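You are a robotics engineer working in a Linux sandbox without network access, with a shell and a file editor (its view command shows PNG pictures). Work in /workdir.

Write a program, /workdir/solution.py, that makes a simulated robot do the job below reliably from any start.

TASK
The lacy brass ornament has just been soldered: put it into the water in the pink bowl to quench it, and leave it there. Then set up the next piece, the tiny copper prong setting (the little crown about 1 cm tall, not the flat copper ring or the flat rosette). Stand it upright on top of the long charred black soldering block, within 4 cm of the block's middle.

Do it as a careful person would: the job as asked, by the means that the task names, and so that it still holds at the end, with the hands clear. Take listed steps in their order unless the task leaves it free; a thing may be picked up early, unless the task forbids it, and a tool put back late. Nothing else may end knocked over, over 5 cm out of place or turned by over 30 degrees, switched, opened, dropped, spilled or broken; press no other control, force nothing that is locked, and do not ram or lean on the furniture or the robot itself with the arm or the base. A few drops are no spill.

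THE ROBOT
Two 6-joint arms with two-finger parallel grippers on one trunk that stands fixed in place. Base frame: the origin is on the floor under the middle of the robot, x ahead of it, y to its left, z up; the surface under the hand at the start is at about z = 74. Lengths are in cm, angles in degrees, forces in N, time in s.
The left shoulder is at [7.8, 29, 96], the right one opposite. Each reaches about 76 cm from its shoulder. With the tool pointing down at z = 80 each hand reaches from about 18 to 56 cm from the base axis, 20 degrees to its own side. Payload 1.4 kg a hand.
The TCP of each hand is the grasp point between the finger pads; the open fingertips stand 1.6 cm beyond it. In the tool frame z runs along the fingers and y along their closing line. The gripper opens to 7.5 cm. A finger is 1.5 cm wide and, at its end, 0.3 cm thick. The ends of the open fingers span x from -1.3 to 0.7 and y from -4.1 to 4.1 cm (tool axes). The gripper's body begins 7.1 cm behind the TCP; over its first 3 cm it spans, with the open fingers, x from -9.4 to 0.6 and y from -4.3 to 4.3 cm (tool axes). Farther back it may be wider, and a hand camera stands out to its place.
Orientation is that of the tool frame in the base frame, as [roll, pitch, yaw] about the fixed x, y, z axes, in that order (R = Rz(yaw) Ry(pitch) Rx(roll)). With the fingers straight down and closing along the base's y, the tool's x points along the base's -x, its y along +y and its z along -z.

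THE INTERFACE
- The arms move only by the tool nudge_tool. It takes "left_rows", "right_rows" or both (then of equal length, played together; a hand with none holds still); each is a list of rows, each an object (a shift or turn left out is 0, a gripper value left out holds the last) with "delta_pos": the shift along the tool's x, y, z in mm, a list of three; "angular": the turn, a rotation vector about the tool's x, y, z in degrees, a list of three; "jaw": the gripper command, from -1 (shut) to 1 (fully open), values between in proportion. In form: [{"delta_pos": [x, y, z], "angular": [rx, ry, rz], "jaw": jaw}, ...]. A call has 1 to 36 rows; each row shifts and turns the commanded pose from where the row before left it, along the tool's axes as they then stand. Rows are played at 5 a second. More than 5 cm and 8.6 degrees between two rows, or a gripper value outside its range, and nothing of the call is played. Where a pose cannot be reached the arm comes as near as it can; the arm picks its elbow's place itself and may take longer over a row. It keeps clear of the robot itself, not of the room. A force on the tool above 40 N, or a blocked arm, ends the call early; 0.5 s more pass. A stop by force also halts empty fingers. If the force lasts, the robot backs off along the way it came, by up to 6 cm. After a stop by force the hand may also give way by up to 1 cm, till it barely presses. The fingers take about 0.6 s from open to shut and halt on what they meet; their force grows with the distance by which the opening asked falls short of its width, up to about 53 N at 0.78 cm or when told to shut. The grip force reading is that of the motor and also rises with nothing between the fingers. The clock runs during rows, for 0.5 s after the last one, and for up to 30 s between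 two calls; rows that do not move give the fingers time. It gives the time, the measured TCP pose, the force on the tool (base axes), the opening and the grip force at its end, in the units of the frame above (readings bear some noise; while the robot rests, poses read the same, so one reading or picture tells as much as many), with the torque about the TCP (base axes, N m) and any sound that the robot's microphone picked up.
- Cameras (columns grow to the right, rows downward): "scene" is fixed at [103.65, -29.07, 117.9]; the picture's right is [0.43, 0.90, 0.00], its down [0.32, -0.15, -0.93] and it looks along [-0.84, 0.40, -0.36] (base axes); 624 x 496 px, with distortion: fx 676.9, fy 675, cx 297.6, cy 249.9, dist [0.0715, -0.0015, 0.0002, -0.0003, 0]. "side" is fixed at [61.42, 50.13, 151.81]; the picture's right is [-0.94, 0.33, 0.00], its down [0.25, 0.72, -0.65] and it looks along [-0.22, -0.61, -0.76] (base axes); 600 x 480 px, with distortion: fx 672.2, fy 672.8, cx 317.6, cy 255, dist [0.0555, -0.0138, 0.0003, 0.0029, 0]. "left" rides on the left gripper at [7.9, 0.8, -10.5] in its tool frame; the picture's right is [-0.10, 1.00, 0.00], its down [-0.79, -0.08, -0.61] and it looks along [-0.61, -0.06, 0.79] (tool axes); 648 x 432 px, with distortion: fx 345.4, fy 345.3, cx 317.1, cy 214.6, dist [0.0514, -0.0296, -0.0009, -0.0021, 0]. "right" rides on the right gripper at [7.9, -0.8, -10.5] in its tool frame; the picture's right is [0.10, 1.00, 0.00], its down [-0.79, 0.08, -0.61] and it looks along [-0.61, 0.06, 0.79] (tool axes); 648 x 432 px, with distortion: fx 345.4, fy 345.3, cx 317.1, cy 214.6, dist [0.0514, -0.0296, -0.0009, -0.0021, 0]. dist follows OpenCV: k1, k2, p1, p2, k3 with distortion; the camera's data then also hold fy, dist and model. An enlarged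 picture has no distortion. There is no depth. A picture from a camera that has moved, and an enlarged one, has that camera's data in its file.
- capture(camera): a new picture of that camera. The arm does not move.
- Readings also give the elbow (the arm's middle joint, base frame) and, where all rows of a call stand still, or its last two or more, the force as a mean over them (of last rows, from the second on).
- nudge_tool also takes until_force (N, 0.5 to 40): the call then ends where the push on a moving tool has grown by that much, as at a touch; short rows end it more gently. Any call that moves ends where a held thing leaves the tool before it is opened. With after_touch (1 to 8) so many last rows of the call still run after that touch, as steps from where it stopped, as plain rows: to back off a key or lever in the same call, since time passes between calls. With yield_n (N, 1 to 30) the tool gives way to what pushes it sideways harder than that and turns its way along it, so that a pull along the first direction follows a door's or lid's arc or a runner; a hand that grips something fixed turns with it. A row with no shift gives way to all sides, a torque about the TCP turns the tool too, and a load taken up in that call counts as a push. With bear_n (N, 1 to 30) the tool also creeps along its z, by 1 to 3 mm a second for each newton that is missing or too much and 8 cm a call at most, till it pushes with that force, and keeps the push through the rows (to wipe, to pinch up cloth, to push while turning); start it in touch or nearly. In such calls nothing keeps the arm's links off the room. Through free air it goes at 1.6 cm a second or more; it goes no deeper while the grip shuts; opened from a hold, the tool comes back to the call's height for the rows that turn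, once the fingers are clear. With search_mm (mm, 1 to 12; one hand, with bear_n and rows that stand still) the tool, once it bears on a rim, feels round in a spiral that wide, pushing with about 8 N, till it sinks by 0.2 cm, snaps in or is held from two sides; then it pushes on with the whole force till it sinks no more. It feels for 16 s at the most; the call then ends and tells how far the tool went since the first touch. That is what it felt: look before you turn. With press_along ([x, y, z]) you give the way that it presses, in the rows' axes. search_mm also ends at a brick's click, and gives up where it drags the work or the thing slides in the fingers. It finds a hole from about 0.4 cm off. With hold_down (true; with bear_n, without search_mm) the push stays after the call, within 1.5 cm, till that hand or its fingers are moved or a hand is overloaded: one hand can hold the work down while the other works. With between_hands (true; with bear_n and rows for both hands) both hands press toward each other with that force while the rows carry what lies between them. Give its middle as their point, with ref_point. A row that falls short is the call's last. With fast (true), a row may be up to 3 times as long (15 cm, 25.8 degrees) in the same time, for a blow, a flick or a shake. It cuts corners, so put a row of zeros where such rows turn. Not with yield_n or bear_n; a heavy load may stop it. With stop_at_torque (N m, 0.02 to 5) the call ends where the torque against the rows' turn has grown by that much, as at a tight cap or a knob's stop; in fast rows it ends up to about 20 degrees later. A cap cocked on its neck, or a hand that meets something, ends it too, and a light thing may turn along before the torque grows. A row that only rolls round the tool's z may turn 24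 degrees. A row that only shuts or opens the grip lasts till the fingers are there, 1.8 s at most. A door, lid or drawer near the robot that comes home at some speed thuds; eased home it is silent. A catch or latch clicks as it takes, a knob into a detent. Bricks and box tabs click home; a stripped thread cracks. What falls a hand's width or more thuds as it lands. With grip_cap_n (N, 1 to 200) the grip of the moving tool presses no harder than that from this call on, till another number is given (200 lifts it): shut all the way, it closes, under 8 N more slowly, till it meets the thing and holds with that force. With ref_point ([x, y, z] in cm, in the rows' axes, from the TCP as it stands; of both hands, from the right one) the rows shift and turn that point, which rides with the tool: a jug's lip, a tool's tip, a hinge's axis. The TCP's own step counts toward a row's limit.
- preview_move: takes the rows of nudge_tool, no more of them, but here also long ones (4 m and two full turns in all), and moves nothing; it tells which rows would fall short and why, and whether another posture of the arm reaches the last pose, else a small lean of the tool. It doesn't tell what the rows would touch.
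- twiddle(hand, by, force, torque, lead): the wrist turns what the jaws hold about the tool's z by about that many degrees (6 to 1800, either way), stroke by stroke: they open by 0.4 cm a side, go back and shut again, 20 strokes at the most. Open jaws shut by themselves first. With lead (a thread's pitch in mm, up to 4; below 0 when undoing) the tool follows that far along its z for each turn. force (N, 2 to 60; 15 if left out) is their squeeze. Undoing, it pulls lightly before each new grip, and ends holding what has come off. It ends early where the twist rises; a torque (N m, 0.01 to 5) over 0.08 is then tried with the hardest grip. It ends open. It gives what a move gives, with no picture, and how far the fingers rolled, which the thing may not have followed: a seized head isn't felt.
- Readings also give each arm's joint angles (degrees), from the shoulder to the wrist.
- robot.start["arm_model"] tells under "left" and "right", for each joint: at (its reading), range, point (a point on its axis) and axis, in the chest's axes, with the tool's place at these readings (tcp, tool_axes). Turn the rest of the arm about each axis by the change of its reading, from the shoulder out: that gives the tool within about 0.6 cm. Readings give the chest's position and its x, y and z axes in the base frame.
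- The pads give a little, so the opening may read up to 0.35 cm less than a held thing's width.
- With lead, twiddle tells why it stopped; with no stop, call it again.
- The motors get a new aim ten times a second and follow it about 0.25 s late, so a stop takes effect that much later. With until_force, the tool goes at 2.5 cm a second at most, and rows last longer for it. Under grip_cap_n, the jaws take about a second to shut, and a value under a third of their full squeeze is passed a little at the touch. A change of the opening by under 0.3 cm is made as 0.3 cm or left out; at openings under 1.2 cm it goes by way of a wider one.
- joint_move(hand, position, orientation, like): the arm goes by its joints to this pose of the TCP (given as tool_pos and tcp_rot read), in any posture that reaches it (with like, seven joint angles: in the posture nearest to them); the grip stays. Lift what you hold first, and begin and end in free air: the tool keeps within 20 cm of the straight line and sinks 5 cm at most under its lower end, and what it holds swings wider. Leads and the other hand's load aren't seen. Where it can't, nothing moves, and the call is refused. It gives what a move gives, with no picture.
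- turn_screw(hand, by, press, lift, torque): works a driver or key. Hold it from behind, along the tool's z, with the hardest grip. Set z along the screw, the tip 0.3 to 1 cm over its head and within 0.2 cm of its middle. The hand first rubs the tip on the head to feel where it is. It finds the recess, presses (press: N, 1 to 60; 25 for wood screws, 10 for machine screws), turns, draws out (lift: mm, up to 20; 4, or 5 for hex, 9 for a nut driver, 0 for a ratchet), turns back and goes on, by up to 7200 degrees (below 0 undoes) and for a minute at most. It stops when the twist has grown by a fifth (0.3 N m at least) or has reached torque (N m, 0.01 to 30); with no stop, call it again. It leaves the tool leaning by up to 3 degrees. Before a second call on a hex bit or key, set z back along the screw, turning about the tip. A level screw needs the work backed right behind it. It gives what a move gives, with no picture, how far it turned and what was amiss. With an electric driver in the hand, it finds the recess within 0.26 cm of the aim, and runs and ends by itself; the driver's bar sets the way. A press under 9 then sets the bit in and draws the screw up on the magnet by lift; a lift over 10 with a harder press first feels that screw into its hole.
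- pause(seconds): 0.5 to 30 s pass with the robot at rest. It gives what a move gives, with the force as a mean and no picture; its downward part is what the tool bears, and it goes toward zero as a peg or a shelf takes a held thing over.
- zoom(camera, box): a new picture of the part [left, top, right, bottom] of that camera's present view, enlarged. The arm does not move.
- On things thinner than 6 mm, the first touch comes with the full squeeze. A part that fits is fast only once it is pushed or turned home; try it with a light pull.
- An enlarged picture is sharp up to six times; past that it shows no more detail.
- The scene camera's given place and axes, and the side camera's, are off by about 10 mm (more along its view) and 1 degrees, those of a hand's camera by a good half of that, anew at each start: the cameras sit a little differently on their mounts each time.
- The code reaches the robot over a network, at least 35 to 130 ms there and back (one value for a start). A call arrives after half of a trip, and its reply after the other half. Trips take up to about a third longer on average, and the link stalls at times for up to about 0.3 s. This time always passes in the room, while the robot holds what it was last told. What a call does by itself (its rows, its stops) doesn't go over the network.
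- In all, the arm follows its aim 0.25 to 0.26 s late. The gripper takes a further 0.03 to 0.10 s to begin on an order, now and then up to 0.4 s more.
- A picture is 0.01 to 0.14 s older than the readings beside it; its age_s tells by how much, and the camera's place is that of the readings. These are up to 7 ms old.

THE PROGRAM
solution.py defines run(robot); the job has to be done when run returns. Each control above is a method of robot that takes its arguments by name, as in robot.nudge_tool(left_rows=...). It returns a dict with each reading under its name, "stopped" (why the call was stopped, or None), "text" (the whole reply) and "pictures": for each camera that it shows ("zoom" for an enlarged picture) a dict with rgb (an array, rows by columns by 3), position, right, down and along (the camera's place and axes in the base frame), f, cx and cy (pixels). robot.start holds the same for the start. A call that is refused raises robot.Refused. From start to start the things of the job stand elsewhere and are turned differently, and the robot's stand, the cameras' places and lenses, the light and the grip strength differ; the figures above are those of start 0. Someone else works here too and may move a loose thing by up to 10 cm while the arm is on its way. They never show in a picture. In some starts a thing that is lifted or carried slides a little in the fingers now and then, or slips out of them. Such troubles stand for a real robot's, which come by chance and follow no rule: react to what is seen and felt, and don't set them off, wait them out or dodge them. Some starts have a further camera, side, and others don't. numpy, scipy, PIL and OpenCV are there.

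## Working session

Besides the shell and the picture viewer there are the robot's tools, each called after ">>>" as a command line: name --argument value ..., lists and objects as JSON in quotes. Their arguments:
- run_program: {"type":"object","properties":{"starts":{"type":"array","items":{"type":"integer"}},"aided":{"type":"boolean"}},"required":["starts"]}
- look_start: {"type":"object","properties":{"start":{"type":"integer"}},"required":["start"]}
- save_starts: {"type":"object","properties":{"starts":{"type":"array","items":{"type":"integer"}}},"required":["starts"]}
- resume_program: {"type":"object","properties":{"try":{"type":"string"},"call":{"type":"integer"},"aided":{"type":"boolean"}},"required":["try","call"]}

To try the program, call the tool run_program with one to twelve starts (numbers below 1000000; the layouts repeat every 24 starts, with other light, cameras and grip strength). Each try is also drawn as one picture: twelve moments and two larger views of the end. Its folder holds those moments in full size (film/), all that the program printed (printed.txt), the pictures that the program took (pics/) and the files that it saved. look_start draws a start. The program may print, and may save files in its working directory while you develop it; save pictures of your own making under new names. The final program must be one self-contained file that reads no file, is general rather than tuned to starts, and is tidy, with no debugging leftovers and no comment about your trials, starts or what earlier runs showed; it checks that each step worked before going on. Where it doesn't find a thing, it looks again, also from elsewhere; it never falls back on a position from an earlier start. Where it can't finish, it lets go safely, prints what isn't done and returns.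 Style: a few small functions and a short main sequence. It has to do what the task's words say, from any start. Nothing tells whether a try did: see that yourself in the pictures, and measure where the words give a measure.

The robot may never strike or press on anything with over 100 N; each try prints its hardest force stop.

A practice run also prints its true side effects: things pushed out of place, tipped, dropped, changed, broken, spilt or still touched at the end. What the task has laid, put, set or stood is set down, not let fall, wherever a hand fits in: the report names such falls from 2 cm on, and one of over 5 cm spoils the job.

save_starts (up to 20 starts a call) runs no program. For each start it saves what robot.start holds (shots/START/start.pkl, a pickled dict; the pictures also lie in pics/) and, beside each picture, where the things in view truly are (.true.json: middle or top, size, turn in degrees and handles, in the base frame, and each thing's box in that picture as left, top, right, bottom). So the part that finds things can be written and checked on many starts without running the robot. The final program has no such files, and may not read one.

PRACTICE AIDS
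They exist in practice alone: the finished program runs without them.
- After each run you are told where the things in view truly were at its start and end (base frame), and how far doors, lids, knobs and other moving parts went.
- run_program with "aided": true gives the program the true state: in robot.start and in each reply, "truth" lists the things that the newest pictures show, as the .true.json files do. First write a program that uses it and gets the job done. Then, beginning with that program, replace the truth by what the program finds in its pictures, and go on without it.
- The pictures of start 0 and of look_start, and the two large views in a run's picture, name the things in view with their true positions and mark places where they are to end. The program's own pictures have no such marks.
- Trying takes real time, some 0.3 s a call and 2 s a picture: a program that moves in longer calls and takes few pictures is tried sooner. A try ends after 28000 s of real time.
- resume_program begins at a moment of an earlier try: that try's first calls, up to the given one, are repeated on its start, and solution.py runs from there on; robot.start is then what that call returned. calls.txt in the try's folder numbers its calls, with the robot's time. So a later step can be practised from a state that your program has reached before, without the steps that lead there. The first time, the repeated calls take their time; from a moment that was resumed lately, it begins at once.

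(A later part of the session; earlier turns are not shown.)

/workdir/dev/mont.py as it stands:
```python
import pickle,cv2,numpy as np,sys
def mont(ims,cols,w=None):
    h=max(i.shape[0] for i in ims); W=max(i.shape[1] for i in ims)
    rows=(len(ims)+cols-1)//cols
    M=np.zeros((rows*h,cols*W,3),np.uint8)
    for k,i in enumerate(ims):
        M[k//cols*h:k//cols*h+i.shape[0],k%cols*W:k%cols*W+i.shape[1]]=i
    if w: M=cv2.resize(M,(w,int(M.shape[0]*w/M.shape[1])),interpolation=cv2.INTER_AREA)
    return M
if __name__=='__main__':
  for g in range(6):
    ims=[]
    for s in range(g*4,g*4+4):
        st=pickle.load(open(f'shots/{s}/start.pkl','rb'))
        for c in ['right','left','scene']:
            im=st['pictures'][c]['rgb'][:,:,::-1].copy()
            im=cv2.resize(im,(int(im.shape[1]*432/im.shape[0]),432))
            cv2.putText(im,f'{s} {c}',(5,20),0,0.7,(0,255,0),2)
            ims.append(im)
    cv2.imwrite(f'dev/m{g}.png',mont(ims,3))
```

View /workdir/dev/m0.png

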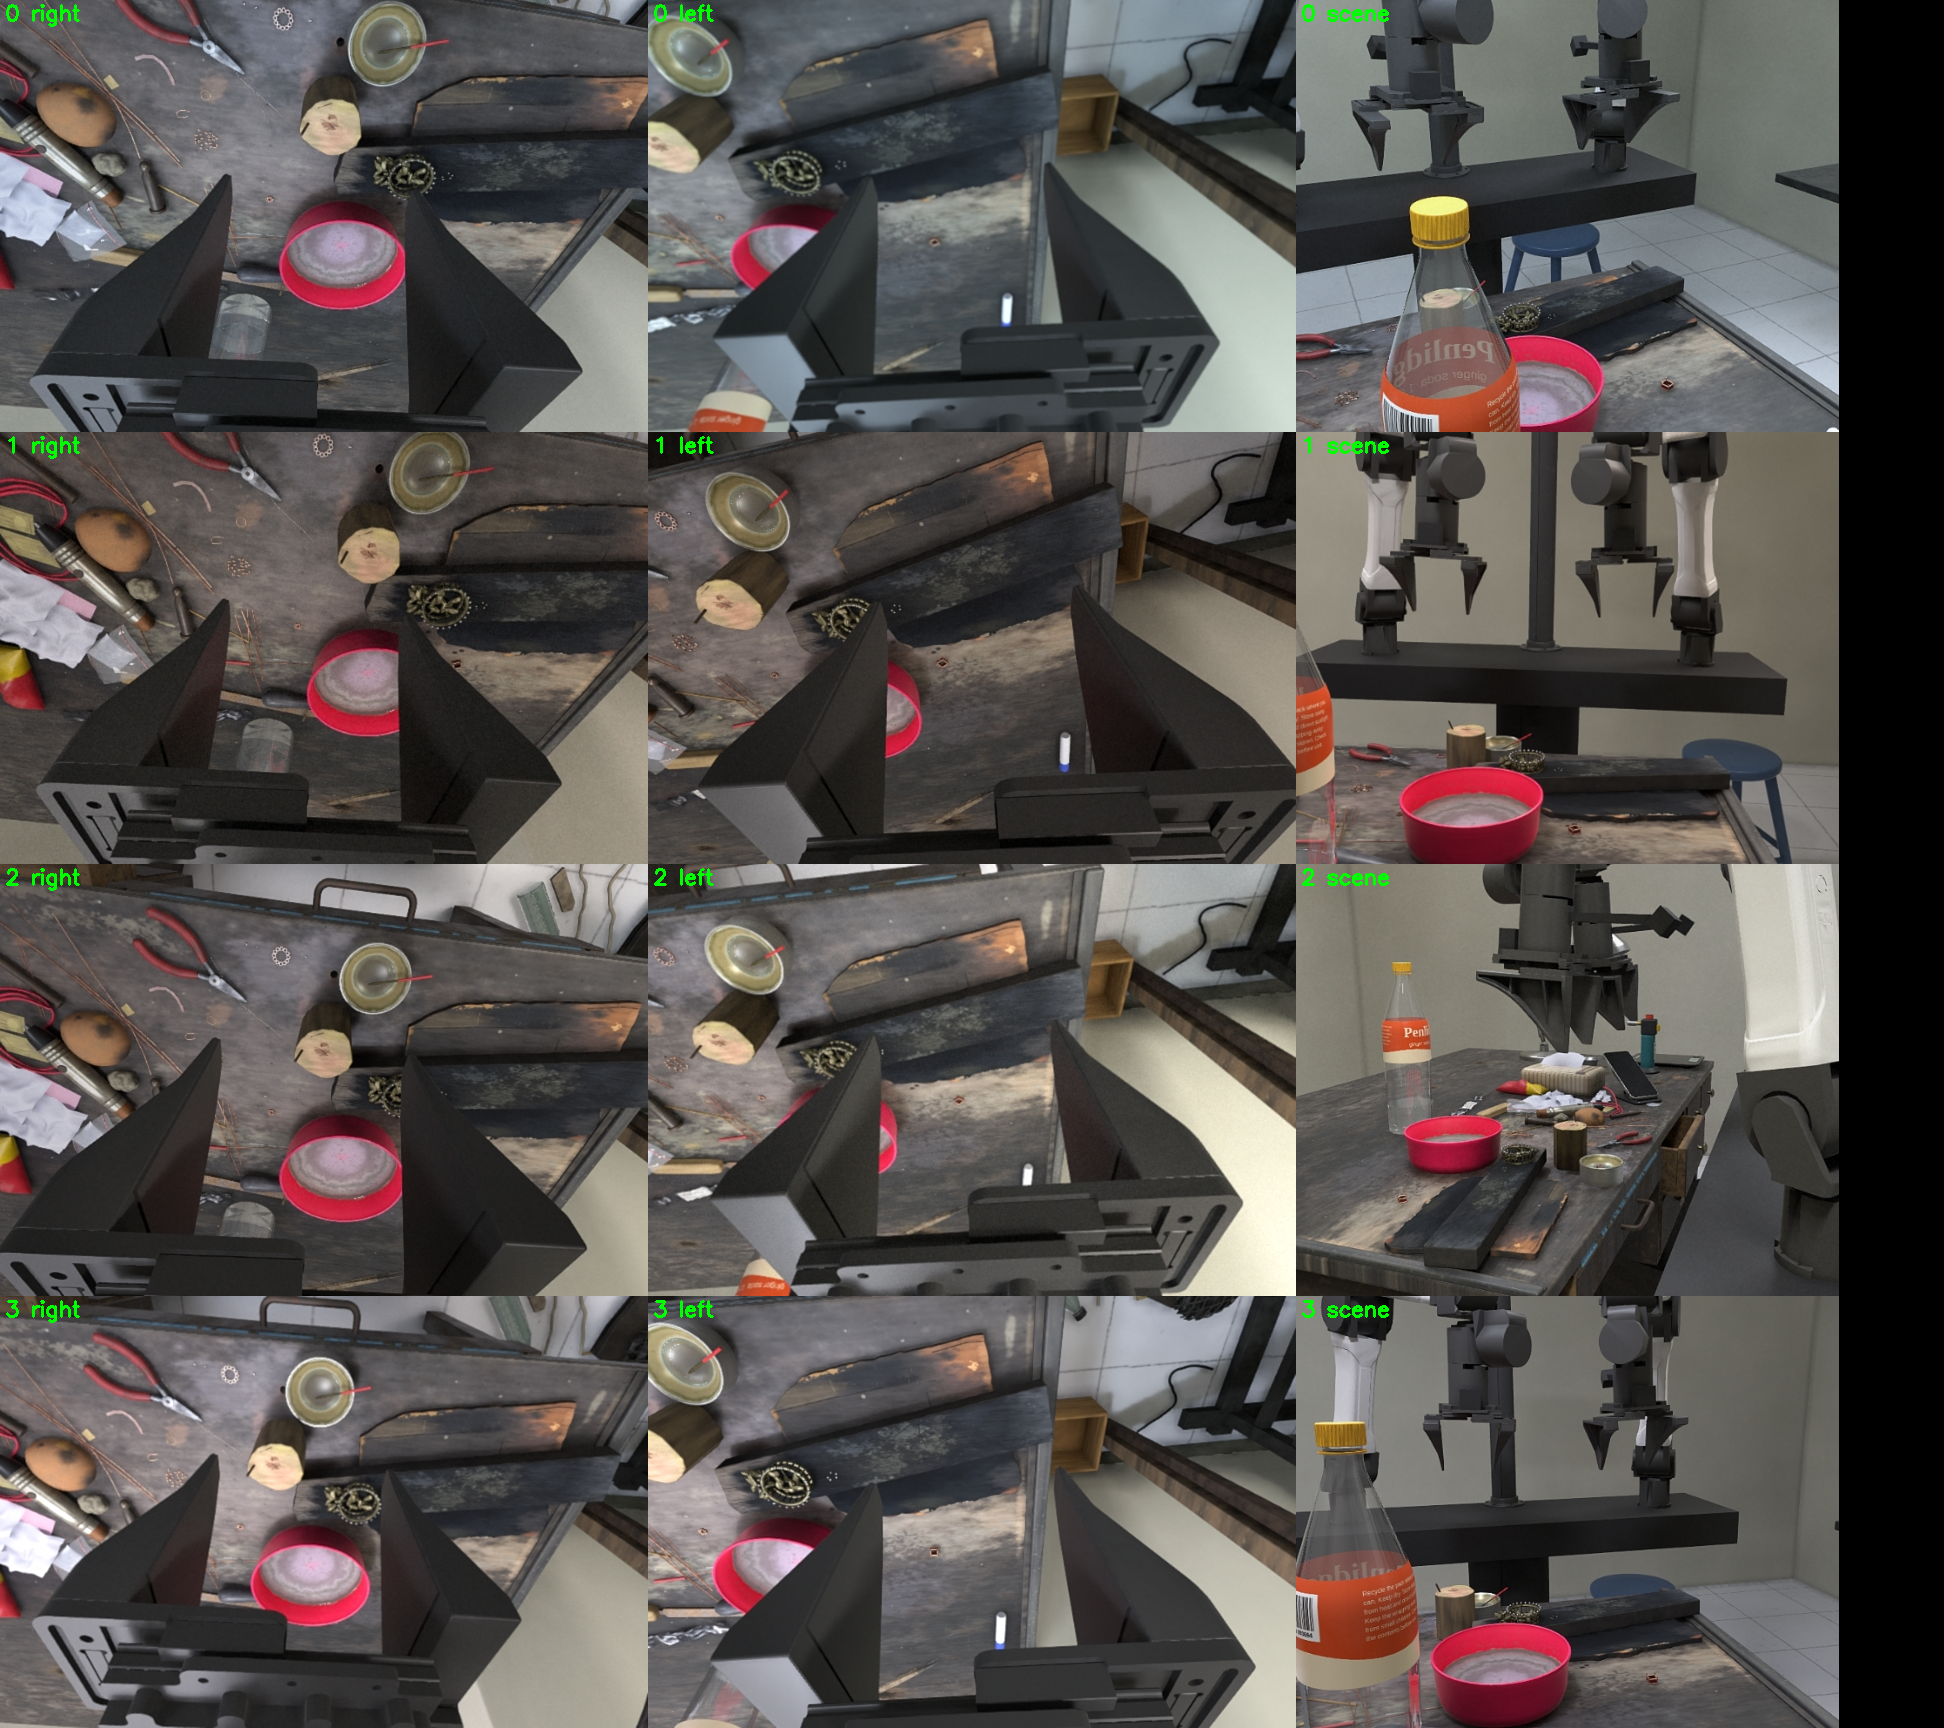

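View /workdir/dev/m1.png

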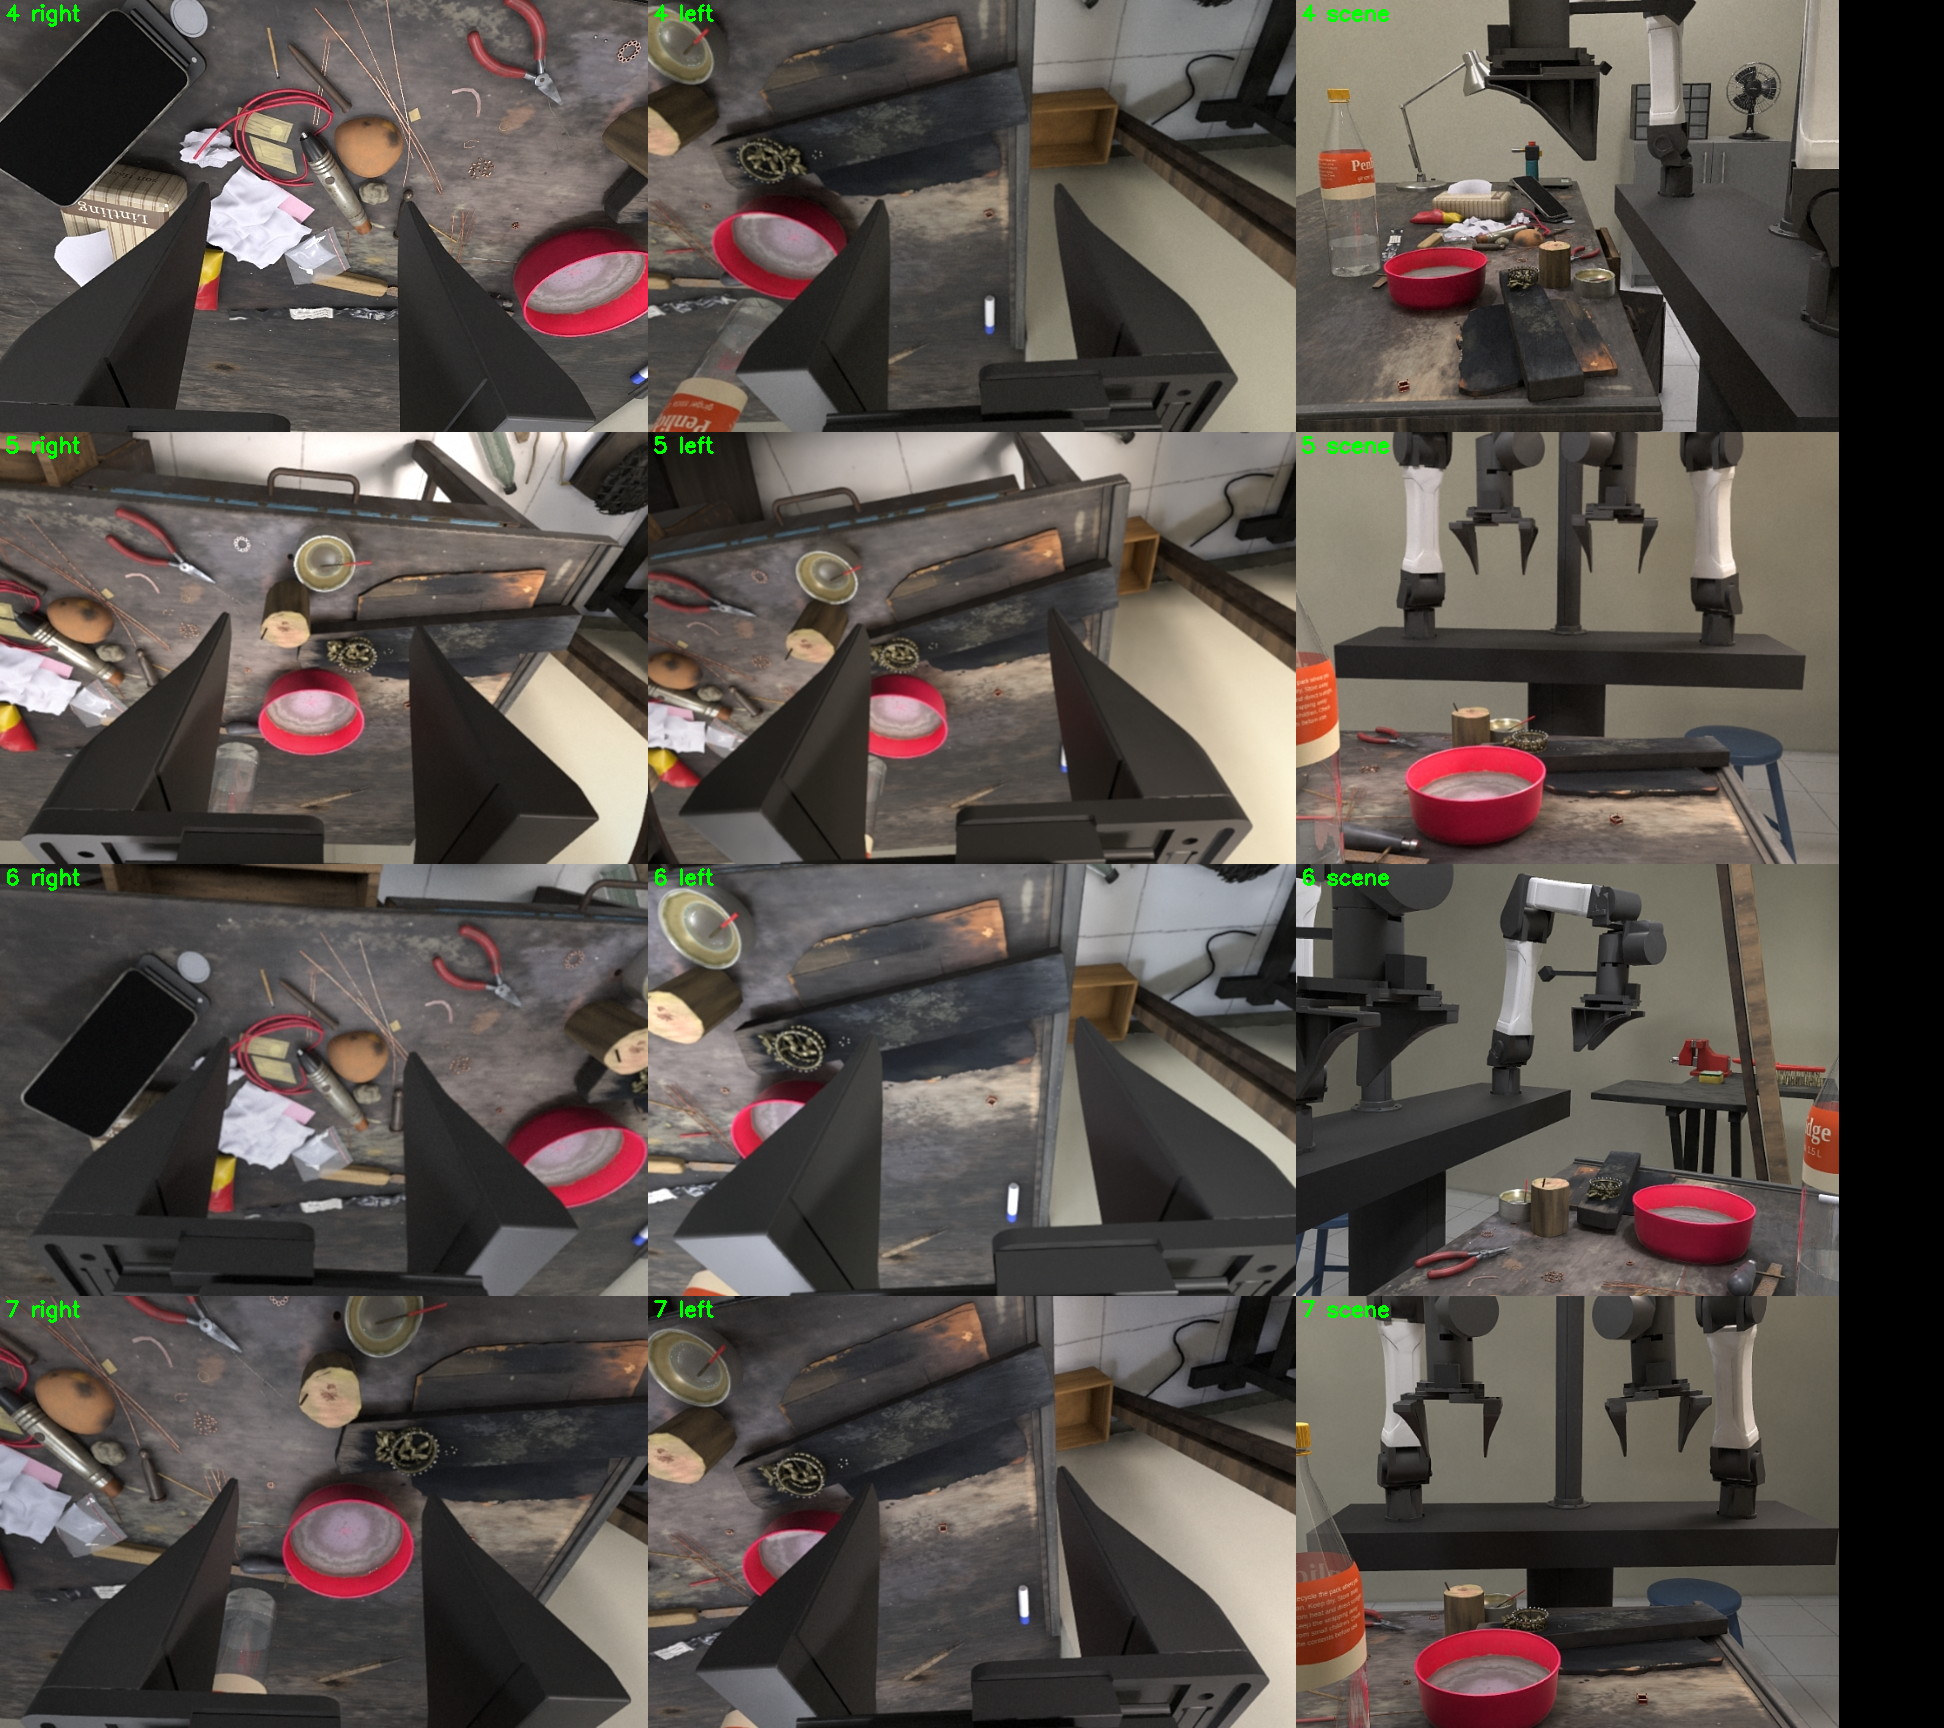

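```bash
cd /workdir; cat > dev/cams.py <<'E'
import pickle,numpy as np,json,cv2
from scipy.spatial.transform import Rotation as Ro
from scipy.optimize import least_squares
np.set_printoptions(precision=2,suppress=True,linewidth=200)
for s in range(24):
    st=pickle.load(open(f'shots/{s}/start.pkl','rb'))
    for h in ['left','right']:
        p=st['pictures'][h]; R=Ro.from_euler('xyz',st[h+'_tcp_rot'],degrees=True).as_matrix(); t=np.array(st[h+'_tool_pos'])
        if h=='left' or s<3: print(s,h,R.T@(p['position']-t),R.T@p['along'],R.T@p['right'],p['f'],p['rgb'].shape[:2],p['dist'][:2], st[h+'_tcp_rot'])
E
python3 dev/cams.py; python3 - <<'E'
import json,glob
names={}
for f in glob.glob('/workdir/shots/*/pics/*.true.json'):
    for t in json.load(open(f))['things']: names[t['name']]=names.get(t['name'],0)+1
print(names)
E
```

```text
0 left [  8.     0.75 -10.36] [-0.61 -0.06  0.79] [-0.1  1.  -0. ] 345.4 (432, 648) [ 0.05 -0.03] [179.7, 0.3, 179.8]
0 right [  7.86  -0.8  -10.43] [-0.61  0.06  0.79] [ 0.1  1.  -0. ] 345.4 (432, 648) [ 0.05 -0.03] [179.7, 1.2, -179.9]
1 left [  7.99   0.75 -10.41] [-0.61 -0.06  0.79] [-0.1  1.  -0. ] 345.4 (432, 648) [ 0.05 -0.03] [-179.6, 0.1, -180.0]
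1 right [  7.85  -0.78 -10.43] [-0.61  0.06  0.79] [ 0.1  1.  -0. ] 345.4 (432, 648) [ 0.05 -0.03] [179.6, 0.0, -179.9]
2 left [  7.87   0.72 -10.39] [-0.61 -0.06  0.79] [-0.1  1.   0. ] 345.4 (432, 648) [ 0.05 -0.03] [179.6, -0.3, 179.7]
2 right [  7.93  -0.71 -10.43] [-0.61  0.06  0.79] [ 0.1  1.  -0. ] 345.4 (432, 648) [ 0.05 -0.03] [179.4, 0.0, -180.0]
3 left [  7.9    0.86 -10.36] [-0.61 -0.06  0.79] [-0.1  1.  -0. ] 345.4 (432, 648) [ 0.05 -0.03] [-179.4, 0.1, 180.0]
4 left [  8.01   0.74 -10.4 ] [-0.61 -0.06  0.79] [-0.1  1.  -0. ] 345.4 (432, 648) [ 0.05 -0.03] [179.8, 0.2, 179.9]
5 left [  7.99   0.77 -10.41] [-0.61 -0.06  0.79] [-0.1  1.   0. ] 345.4 (432, 648) [ 0.05 -0.03] [-179.8, 0.1, 179.9]
6 left [  7.97   0.72 -10.4 ] [-0.61 -0.06  0.79] [-0.1  1.  -0. ] 345.4 (432, 648) [ 0.05 -0.03] [-179.6, 0.0, 179.9]
7 left [  7.96   0.71 -10.41] [-0.61 -0.06  0.79] [-0.1  1.  -0. ] 345.4 (432, 648) [ 0.05 -0.03] [-179.7, 0.8, -180.0]
8 left [  7.83   0.74 -10.4 ] [-0.61 -0.06  0.79] [-0.1  1.   0. ] 345.4 (432, 648) [ 0.05 -0.03] [179.7, 0.2, 180.0]
9 left [  7.96   0.72 -10.4 ] [-0.61 -0.06  0.79] [-0.1  1.  -0. ] 345.4 (432, 648) [ 0.05 -0.03] [-179.6, -0.1, 179.7]
10 left [  7.88   0.84 -10.36] [-0.61 -0.06  0.79] [-0.1  1.  -0. ] 345.4 (432, 648) [ 0.05 -0.03] [179.8, 0.3, 179.8]
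11 left [  7.9    0.68 -10.38] [-0.61 -0.06  0.79] [-0.1  1.   0. ] 345.4 (432, 648) [ 0.05 -0.03] [-179.6, 0.0, 179.8]
12 left [  7.99   0.79 -10.37] [-0.61 -0.06  0.79] [-0.1  1.   0. ] 345.4 (432, 648) [ 0.05 -0.03] [-179.6, -0.1, 179.7]
13 left [  7.94   0.88 -10.35] [-0.61 -0.06  0.79] [-0.1  1.  -0. ] 345.4 (432, 648) [ 0.05 -0.03] [-179.7, -0.2, -180.0]
14 left [  7.96   0.72 -10.43] [-0.61 -0.06  0.79] [-0.1  1.   0. ] 345.4 (432, 648) [ 0.05 -0.03] [-179.6, 0.0, 179.9]
15 left [  7.85   0.73 -10.39] [-0.61 -0.06  0.79] [-0.1  1.   0. ] 345.4 (432, 648) [ 0.05 -0.03] [179.4, -0.6, 179.9]
16 left [  7.9    0.7  -10.39] [-0.61 -0.06  0.79] [-0.1  1.   0. ] 345.4 (432, 648) [ 0.05 -0.03] [-179.6, -0.1, 179.9]
17 left [  7.93   0.86 -10.41] [-0.61 -0.06  0.79] [-0.1  1.   0. ] 345.4 (432, 648) [ 0.05 -0.03] [179.8, 0.2, 179.8]
18 left [  7.9    0.72 -10.4 ] [-0.61 -0.06  0.79] [-0.1  1.   0. ] 345.4 (432, 648) [ 0.05 -0.03] [-179.7, -0.1, 179.9]
19 left [  7.85   0.73 -10.38] [-0.61 -0.06  0.79] [-0.1  1.   0. ] 345.4 (432, 648) [ 0.05 -0.03] [-179.8, -0.2, 179.7]
20 left [  8.     0.81 -10.39] [-0.61 -0.06  0.79] [-0.1  1.   0. ] 345.4 (432, 648) [ 0.05 -0.03] [-179.2, 0.3, 179.9]
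21 left [  7.88   0.82 -10.38] [-0.61 -0.06  0.79] [-0.1  1.  -0. ] 345.4 (432, 648) [ 0.05 -0.03] [179.8, 0.3, 179.9]
22 left [  7.95   0.85 -10.42] [-0.61 -0.06  0.79] [-0.1  1.  -0. ] 345.4 (432, 648) [ 0.05 -0.03] [-179.8, 0.5, 179.9]
23 left [  8.     0.77 -10.41] [-0.61 -0.06  0.79] [-0.1  1.  -0. ] 345.4 (432, 648) [ 0.05 -0.03] [-179.9, 0.4, 179.9]
{'brass filigree ornament': 96, 'pink quench bowl': 96, 'copper prong setting': 96, 'charred soldering block': 96, 'flux brush': 84, 'round wooden block': 84, 'flux dish': 84, 'sooted clay tile': 88, 'copper halo ring': 84, 'broken black tile': 80, 'steel binding wire': 84, 'chain nose pliers handle': 80, 'chain nose pliers': 84, 'bent copper strip': 52, 'tiny copper rosette': 76, 'blue lined tool drawer': 4, 'jump ring': 76, 'bent wire snippet': 40, 'fine copper wire': 44, 'brass square': 12, 'rusty chasing punch': 12, 'brass shanked ball burr': 12, 'small plastic disc': 8, 'bright copper wire': 8, 'thick copper wire': 8, 'clay crucible': 12, 'red wire coil': 12, 'phone': 4, 'brass sheet': 12, 'balled tissue': 4, 'rotary handpiece': 4}
```

```bash
cd /workdir; python3 - <<'E'
import pickle,cv2,sys
sys.path.insert(0,'dev')
from mont import mont
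ims=[]
for s in range(8,24):
    st=pickle.load(open(f'shots/{s}/start.pkl','rb'))
    im=st['pictures']['left']['rgb'][:,:,::-1].copy()
    cv2.putText(im,f'{s}',(5,20),0,0.7,(0,255,0),2)
    ims.append(im)
cv2.imwrite('dev/a.png',mont(ims,4,1900))
E
```

```text
(no output)
```

View /workdir/dev/a.png

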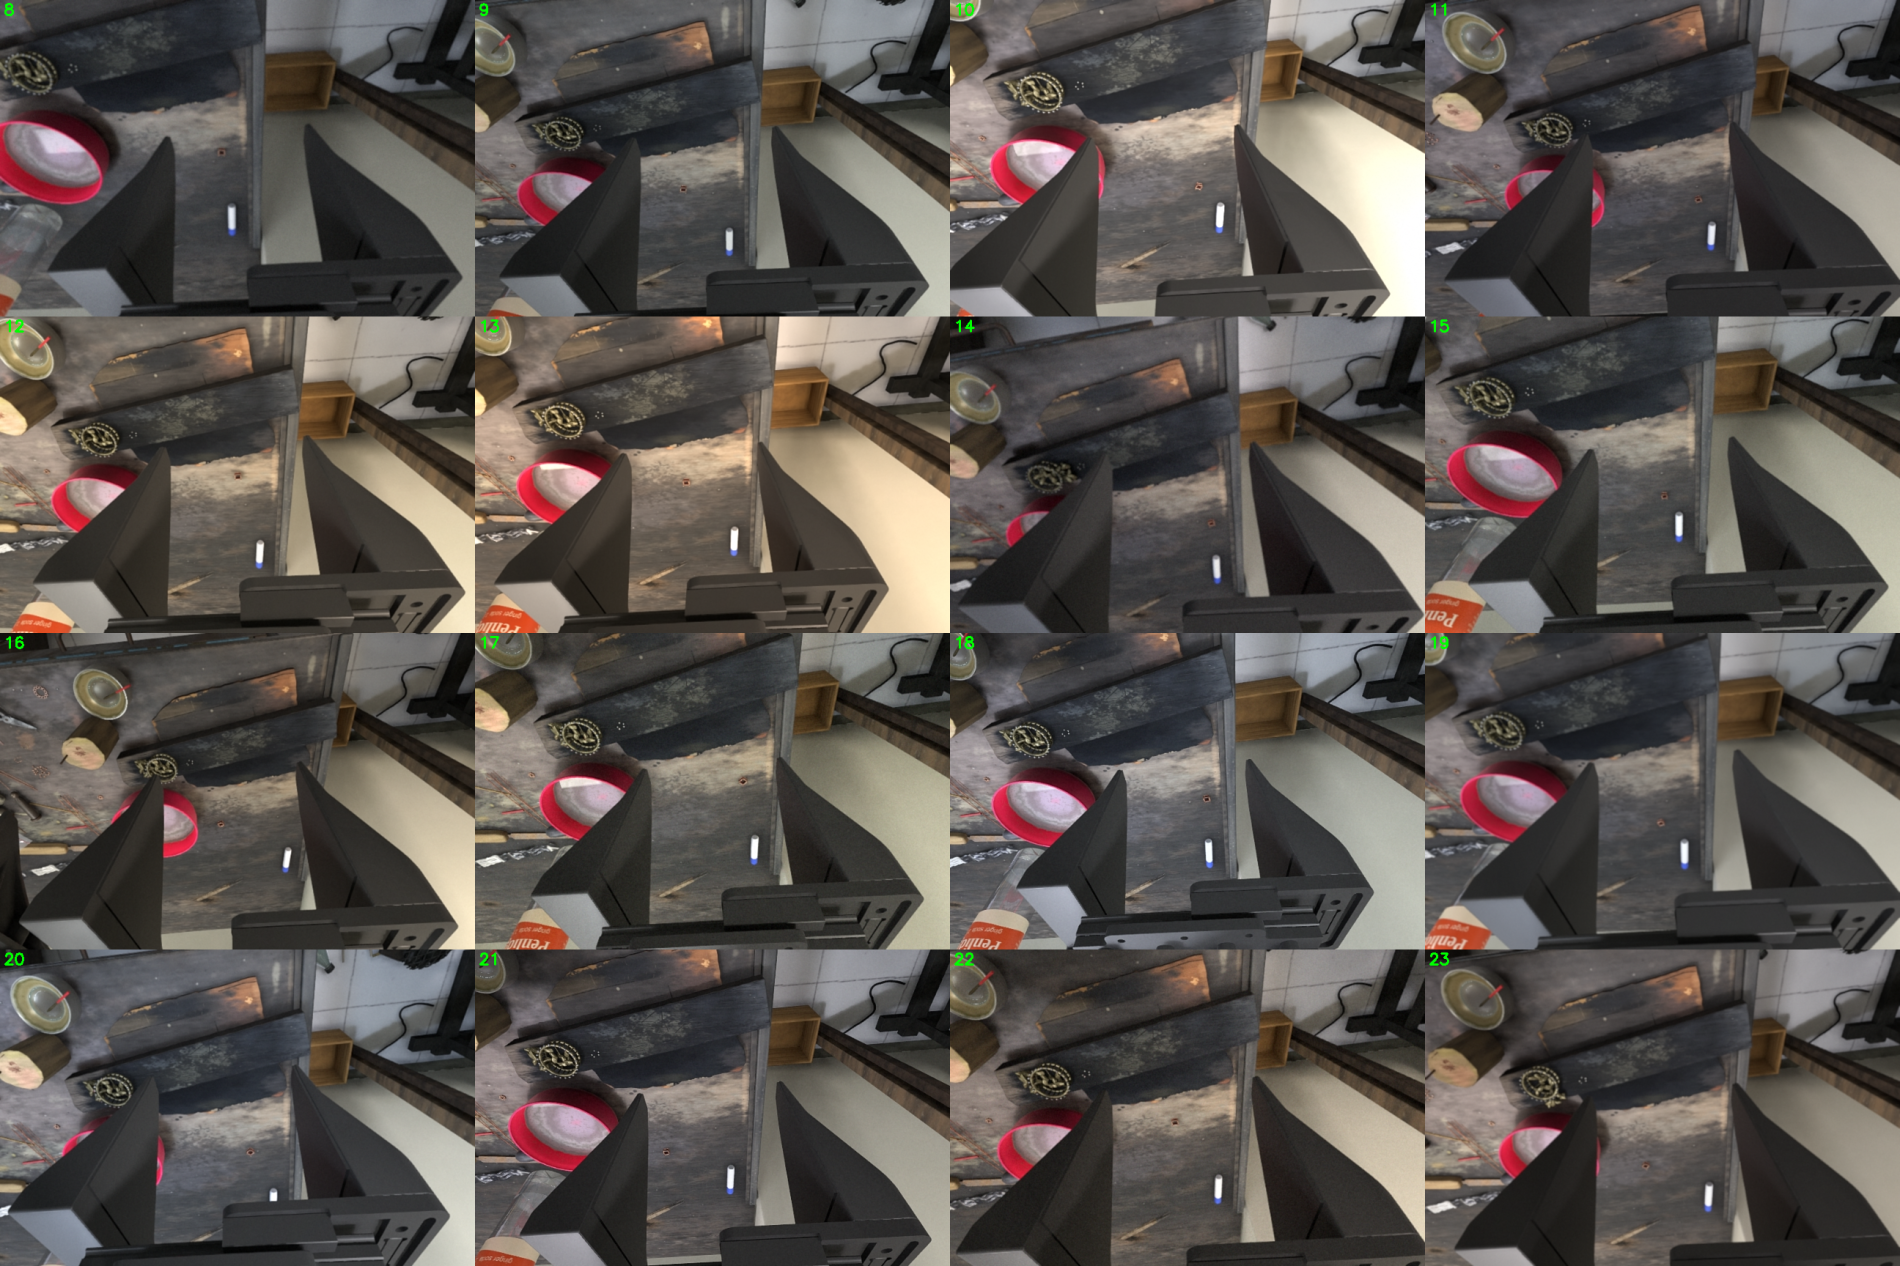

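```bash
cd /workdir; cat > solution.py <<'E'
import numpy as np, pickle
from scipy.spatial.transform import Rotation as Ro
np.set_printoptions(precision=2,suppress=True,linewidth=200)
LOG=[]
def pose(r,h): return np.array(r[h+'_tool_pos'],float), Ro.from_euler('xyz',r[h+'_tcp_rot'],degrees=True).as_matrix()
def rows_between(p0,R0,p1,R1,step=2.5,turn=6,jaw=None):
    w=Ro.from_matrix(R0.T@R1).as_rotvec()
    n=int(max(1,np.ceil(np.linalg.norm(p1-p0)/step),np.ceil(np.degrees(np.linalg.norm(w))/turn)))
    out=[]
    for k in range(n):
        R=R0@Ro.from_rotvec(w*k/n).as_matrix()
        row=dict(delta_pos=(R.T@(p1-p0)/n*10).tolist(),angular=np.degrees(w/n).tolist())
        if jaw is not None: row['jaw']=jaw
        out.append(row)
    return out
def orient(yaw,tilt):
    return Ro.from_euler('z',yaw,degrees=True).as_matrix()@Ro.from_euler('y',-tilt,degrees=True).as_matrix()@np.diag([-1.,1,-1])
def run(robot):
    r=robot.start; h='left'
    T={t['name']:t for t in r['truth']} if isinstance(r['truth'],list) else r['truth']
    print(type(r['truth']), list(T)[:30])
    LOG.append(('start',r))
    cmd=list(pose(r,h))
    def go(p,R,jaw=None,tag='',**k):
        rows=rows_between(*cmd,np.array(p,float),R,jaw=jaw)
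        r=robot.nudge_tool(**{h+'_rows':rows},**k); cmd[:]=np.array(p,float),R
        q,Q=pose(r,h)
        print(tag,'cmd',np.array(p),'err',q-p,np.degrees(Ro.from_matrix(Q@R.T).as_rotvec()),r[h+'_ft_force'],r['stopped'],r['clock'],list(r.get('pictures',{})),r[h+'_joint angles'])
        LOG.append((tag,r)); return r
    def cap(tag):
        r=robot.capture(camera=h); LOG.append((tag,r)); return r
    r=go(*cmd,tag='zero'); print(r['text'])
    r=go(*cmd,tag='zero')
    c=np.array(T['copper prong setting']['centre'])
    yaw=np.degrees(np.arctan2(c[1]-30,c[0]-6))
    for tag,p,R,j in [('a',[36,10,96],orient(0,0),-1),('b',[40,4,94],orient(0,-10),-1),('c',[40,14,94],orient(0,-10),-1),('d',[44,12,92],orient(yaw,0),1),
                  ('e',c+[0,0,12],orient(yaw,22),0),('f',c+[0,0,7],orient(yaw,22),0),('g',c+[0,0,4],orient(yaw,22),0)]:
        go(p,R,j,tag); r=cap(tag+'c')
        if tag in 'aefg':
            r=robot.zoom(camera=h,box=[216,120,432,264]); LOG.append((tag+'z',r))
    print(r['text'])
    r=robot.capture(camera='side'); LOG.append(('side',r))
    r=robot.capture(camera='scene'); LOG.append(('scene',r))
    pickle.dump(LOG,open('log.pkl','wb'))
E
```

```text
(no output)
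```

>>> run_program --starts '[0]' --aided true

```text
start 0: the program ran to its end; ended at 11 s after 22 calls; force stops 0; side effects: none; picture: runs/003_start0/film.png
truly, at the start (base frame, cm): brass filigree ornament middle [40.4, -4.1, 78.2], turned -90.0 degrees; pink quench bowl middle [54.0, -8.0, 76.8], turned -90.0 degrees; copper prong setting middle [55.9, 8.8, 74.4], turned -159.0 degrees; charred soldering block middle [38.6, 6.8, 76.1], turned -90.0 degrees; round wooden block middle [35.3, -12.5, 78.1], turned -90.0 degrees; flux brush middle [28.7, -6.4, 76.8], turned -91.0 degrees; flux dish middle [28.9, -8.6, 75.5], turned -90.0 degrees; copper halo ring middle [28.5, -17.8, 74.1], turned -90.0 degrees; sooted clay tile middle [33.9, 7.4, 74.4], turned -90.0 degrees; steel binding wire middle [34.0, -21.0, 74.0], turned -90.0 degrees; chain nose pliers handle middle [28.4, -26.7, 74.5], turned to 0.0 degrees (shut 0.0, open 35.0); jump ring middle [36.5, -25.2, 74.0], turned -90.0 degrees; broken black tile middle [43.7, 9.8, 74.4], turned -90.0 degrees; chain nose pliers middle [31.2, -26.6, 74.5], turned -90.0 degrees; bent copper strip middle [34.6, -29.9, 74.0], turned -90.0 degrees; tiny copper rosette middle [48.5, -18.1, 74.1], turned -90.0 degrees
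truly, at the end (base frame, cm): brass filigree ornament middle [40.4, -4.1, 78.2], turned -90.0 degrees; pink quench bowl middle [54.0, -8.0, 76.8], turned -90.0 degrees; copper prong setting middle [55.9, 8.8, 74.4], turned -159.0 degrees; charred soldering block middle [38.6, 6.8, 76.1], turned -90.0 degrees; broken black tile middle [43.7, 9.8, 74.4], turned -90.0 degrees; blue capped marker middle [73.9, 18.8, 74.7], turned -92.0 degrees; round wooden block middle [35.3, -12.5, 78.1], turned -90.0 degrees; sooted clay tile middle [33.9, 7.4, 74.4], turned -90.0 degrees; flux brush middle [28.7, -6.4, 76.8], turned -91.0 degrees; marker cap middle [77.6, 18.7, 74.7], turned -92.0 degrees; flux dish middle [28.9, -8.6, 75.5], turned -90.0 degrees; copper halo ring middle [28.5, -17.8, 74.1], turned -90.0 degrees; steel binding wire middle [34.0, -21.0, 74.0], turned -90.0 degrees; chain nose pliers handle middle [28.4, -26.7, 74.5], turned to 0.0 degrees (shut 0.0, open 35.0); jump ring middle [36.5, -25.2, 74.0], turned -90.0 degrees; blue lined tool drawer middle [44.5, -11.2, 67.2], slid to 0.0 (shut 0.0, open 33.0)
truly, parts that move: chain nose pliers handle turns from 0 (shut) to 35 (open) degrees: 0 at the start, 0 to 0 on the way, 0 at the end; blue lined tool drawer slides from 0 (shut) to 330 (open) mm: 0 at the start, 0 to 0 on the way, 0 at the end
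<class 'list'> ['brass filigree ornament', 'pink quench bowl', 'copper prong setting', 'charred soldering block', 'round wooden block', 'flux brush', 'flux dish', 'copper halo ring', 'sooted clay tile', 'steel binding wire', 'chain nose pliers handle', 'jump ring', 'broken black tile', 'chain nose pliers', 'bent copper strip', 'tiny copper rosette']
zero cmd [30.13 14.48 98.8 ] err [ 0.    0.01 -0.01] [0. 0. 0.] [-0.5, -0.3, -0.3] None 0.8 [] [28.8, 11.4, 0.0, 90.1, 78.3, 90.4, 28.6]
clock: 0.8
left_tool_pos: [30.13, 14.49, 98.79]
left_tcp_rot: [179.7, 0.3, 179.8]
left_ft_force: [-0.5, -0.3, -0.3]
left_mean force: [0.0, 0.23, -0.05]
left_wrist_torque: [-0.01, 0.0, -0.03]
left_gripper_width: 7.5
left_finger_force: 0.0
left_joint angles: [28.8, 11.4, 0.0, 90.1, 78.3, 90.4, 28.6]
left_elbow: [12.31, 26.48, 121.89]
right_tool_pos: [30.93, -13.46, 99.12]
right_tcp_rot: [179.7, 1.3, -179.9]
right_ft_force: [-0.6, -1.0, -0.2]
right_mean force: [-0.03, -0.01, 0.0]
right_wrist_torque: [-0.03, -0.01, 0.0]
right_gripper_width: 7.5
right_finger_force: 0.1
right_joint angles: [29.6, 13.1, 0.0, 87.2, 78.5, 90.3, 29.5]
right_elbow: [12.9, -26.11, 121.69]
left joints allow a turn about the tool's z of: [150.0, -90.0]
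chest position: [0.01, 0.01, 96.0]
chest axes: [[1.0, 0.0, 0.0], [0.0, 1.0, 0.0], [0.0, 0.0, 1.0]]
zero cmd [30.13 14.48 98.8 ] err [ 0.    0.01 -0.01] [0. 0. 0.] [0.9, 0.7, -0.5] None 1.5 [] [28.8, 11.4, 0.0, 90.1, 78.3, 90.4, 28.6]
a cmd [36 10 96] err [-0.2   0.35 -0.04] [ 0.3  0.2 -0. ] [-5.1, 4.2, -2.4] None 2.9 [] [30.0, 27.9, 0.0, 74.3, 78.0, 90.1, 30.0]
b cmd [40  4 94] err [-2.    2.92  1.02] [-0.01 -4.9  -0.2 ] [-6.7, 5.2, -3.0] None 4.0 [] [31.4, 42.6, 0.0, 54.0, 87.7, 87.3, 31.1]
c cmd [40 14 94] err [-1.9   2.46  0.44] [-0.1  -3.7   0.11] [4.6, -1.9, 1.4] None 5.4 [] [19.5, 32.4, 0.0, 72.4, 81.1, 87.8, 19.4]
d cmd [44 12 92] err [-1.64  2.83  1.22] [-0.34 -4.41  0.47] [-8.1, 3.2, -2.9] None 7.0 [] [23.2, 34.1, 0.0, 70.4, 71.3, 91.5, 0.6]
e cmd [55.9  8.8 86.4] err [-1.7   2.75  2.07] [-0.12 -4.2   0.11] [-7.3, 1.8, -1.0] None 8.9 [] [21.4, 43.2, 0.0, 68.0, 42.9, 90.7, -2.0]
f cmd [55.9  8.8 81.4] err [-0.66  2.47  2.7 ] [-0.35 -5.18  0.11] [0.8, -0.6, 2.3] None 10.0 [] [21.3, 47.0, 0.0, 71.7, 34.3, 90.8, -2.2]
g cmd [55.9  8.8 78.4] err [-0.3   2.38  2.78] [-0.35 -5.18  0.21] [-4.1, 0.1, 3.5] None 11.1 [] [21.2, 50.1, 0.0, 72.9, 30.0, 90.8, -2.2]
3.01 times; it has an f, cx and cy of its own
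```

```bash
cd /workdir; ls runs/003_start0 runs/003_start0/pics; cat runs/003_start0/calls.txt | cut -c1-200 | head -8; python3 - <<'E'
import pickle,cv2,sys
sys.path.insert(0,'dev')
from mont import mont
L=pickle.load(open('runs/003_start0/log.pkl','rb'))
ims=[]
for t,r in L:
    if t in ('ac','az','cc','ec','ez','gc','gz','side','scene'):
        for c,p in r['pictures'].items():
            im=p['rgb'][:,:,::-1].copy(); print(t,c,im.shape,p['f'],p['cx'],p['cy'],p.get('dist'),p['along'])
            im=cv2.resize(im,(int(im.shape[1]*432/im.shape[0]),432))
            cv2.putText(im,t,(5,20),0,0.7,(0,255,0),2); ims.append(im)
cv2.imwrite('dev/a.png',mont(ims,3))
E
```

```text
runs/003_start0:
calls.txt
film
film.png
log.pkl
pics
printed.txt
solution.py

runs/003_start0/pics:
000_left.json
000_left.png
000_right.json
000_right.png
000_scene.json
000_scene.png
000_side.json
000_side.png
004_left.json
004_left.png
005_zoom.json
005_zoom.png
007_left.json
007_left.png
010_left.json
010_left.png
012_left.json
012_left.png
014_left.json
014_left.png
015_zoom.json
015_zoom.png
017_left.json
017_left.png
018_zoom.json
018_zoom.png
021_left.json
021_left.png
022_zoom.json
022_zoom.png
023_side.json
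023_side.png
024_scene.json
024_scene.png
1 0.8 s nudge_tool
2 1.5 s nudge_tool
3 2.9 s nudge_tool
4 3.0 s capture
5 3.0 s zoom
6 4.0 s nudge_tool
7 4.0 s capture
8 5.4 s nudge_tool
ac left (432, 648, 3) 345.4 317.1 214.6 [ 0.0514 -0.0296 -0.0009 -0.0021  0.    ] [ 0.6065 -0.0543 -0.7933]
az zoom (436, 648, 3) 1041.1 302.6 285.6 None [ 0.6066 -0.0544 -0.7932]
cc left (432, 648, 3) 345.4 317.1 214.6 [ 0.0514 -0.0296 -0.0009 -0.0021  0.    ] [ 0.5198 -0.0573 -0.8524]
ec left (432, 648, 3) 345.4 317.1 214.6 [ 0.0514 -0.0296 -0.0009 -0.0021  0.    ] [ 0.805  -0.3908 -0.4464]
ez zoom (436, 648, 3) 1041.1 302.6 285.6 None [ 0.8053 -0.3901 -0.4465]
gc left (432, 648, 3) 345.4 317.1 214.6 [ 0.0514 -0.0296 -0.0009 -0.0021  0.    ] [ 0.8131 -0.3909 -0.4313]
gz zoom (436, 648, 3) 1041.1 302.6 285.6 None [ 0.8131 -0.3909 -0.4312]
side side (480, 600, 3) 672.2 317.6 255.0 [ 0.0555 -0.0138  0.0003  0.0029  0.    ] [-0.2159 -0.6107 -0.7619]
scene scene (496, 624, 3) 676.9 297.6 249.9 [ 0.0715 -0.0015  0.0002 -0.0003  0.    ] [-0.845   0.3974 -0.3579]
```

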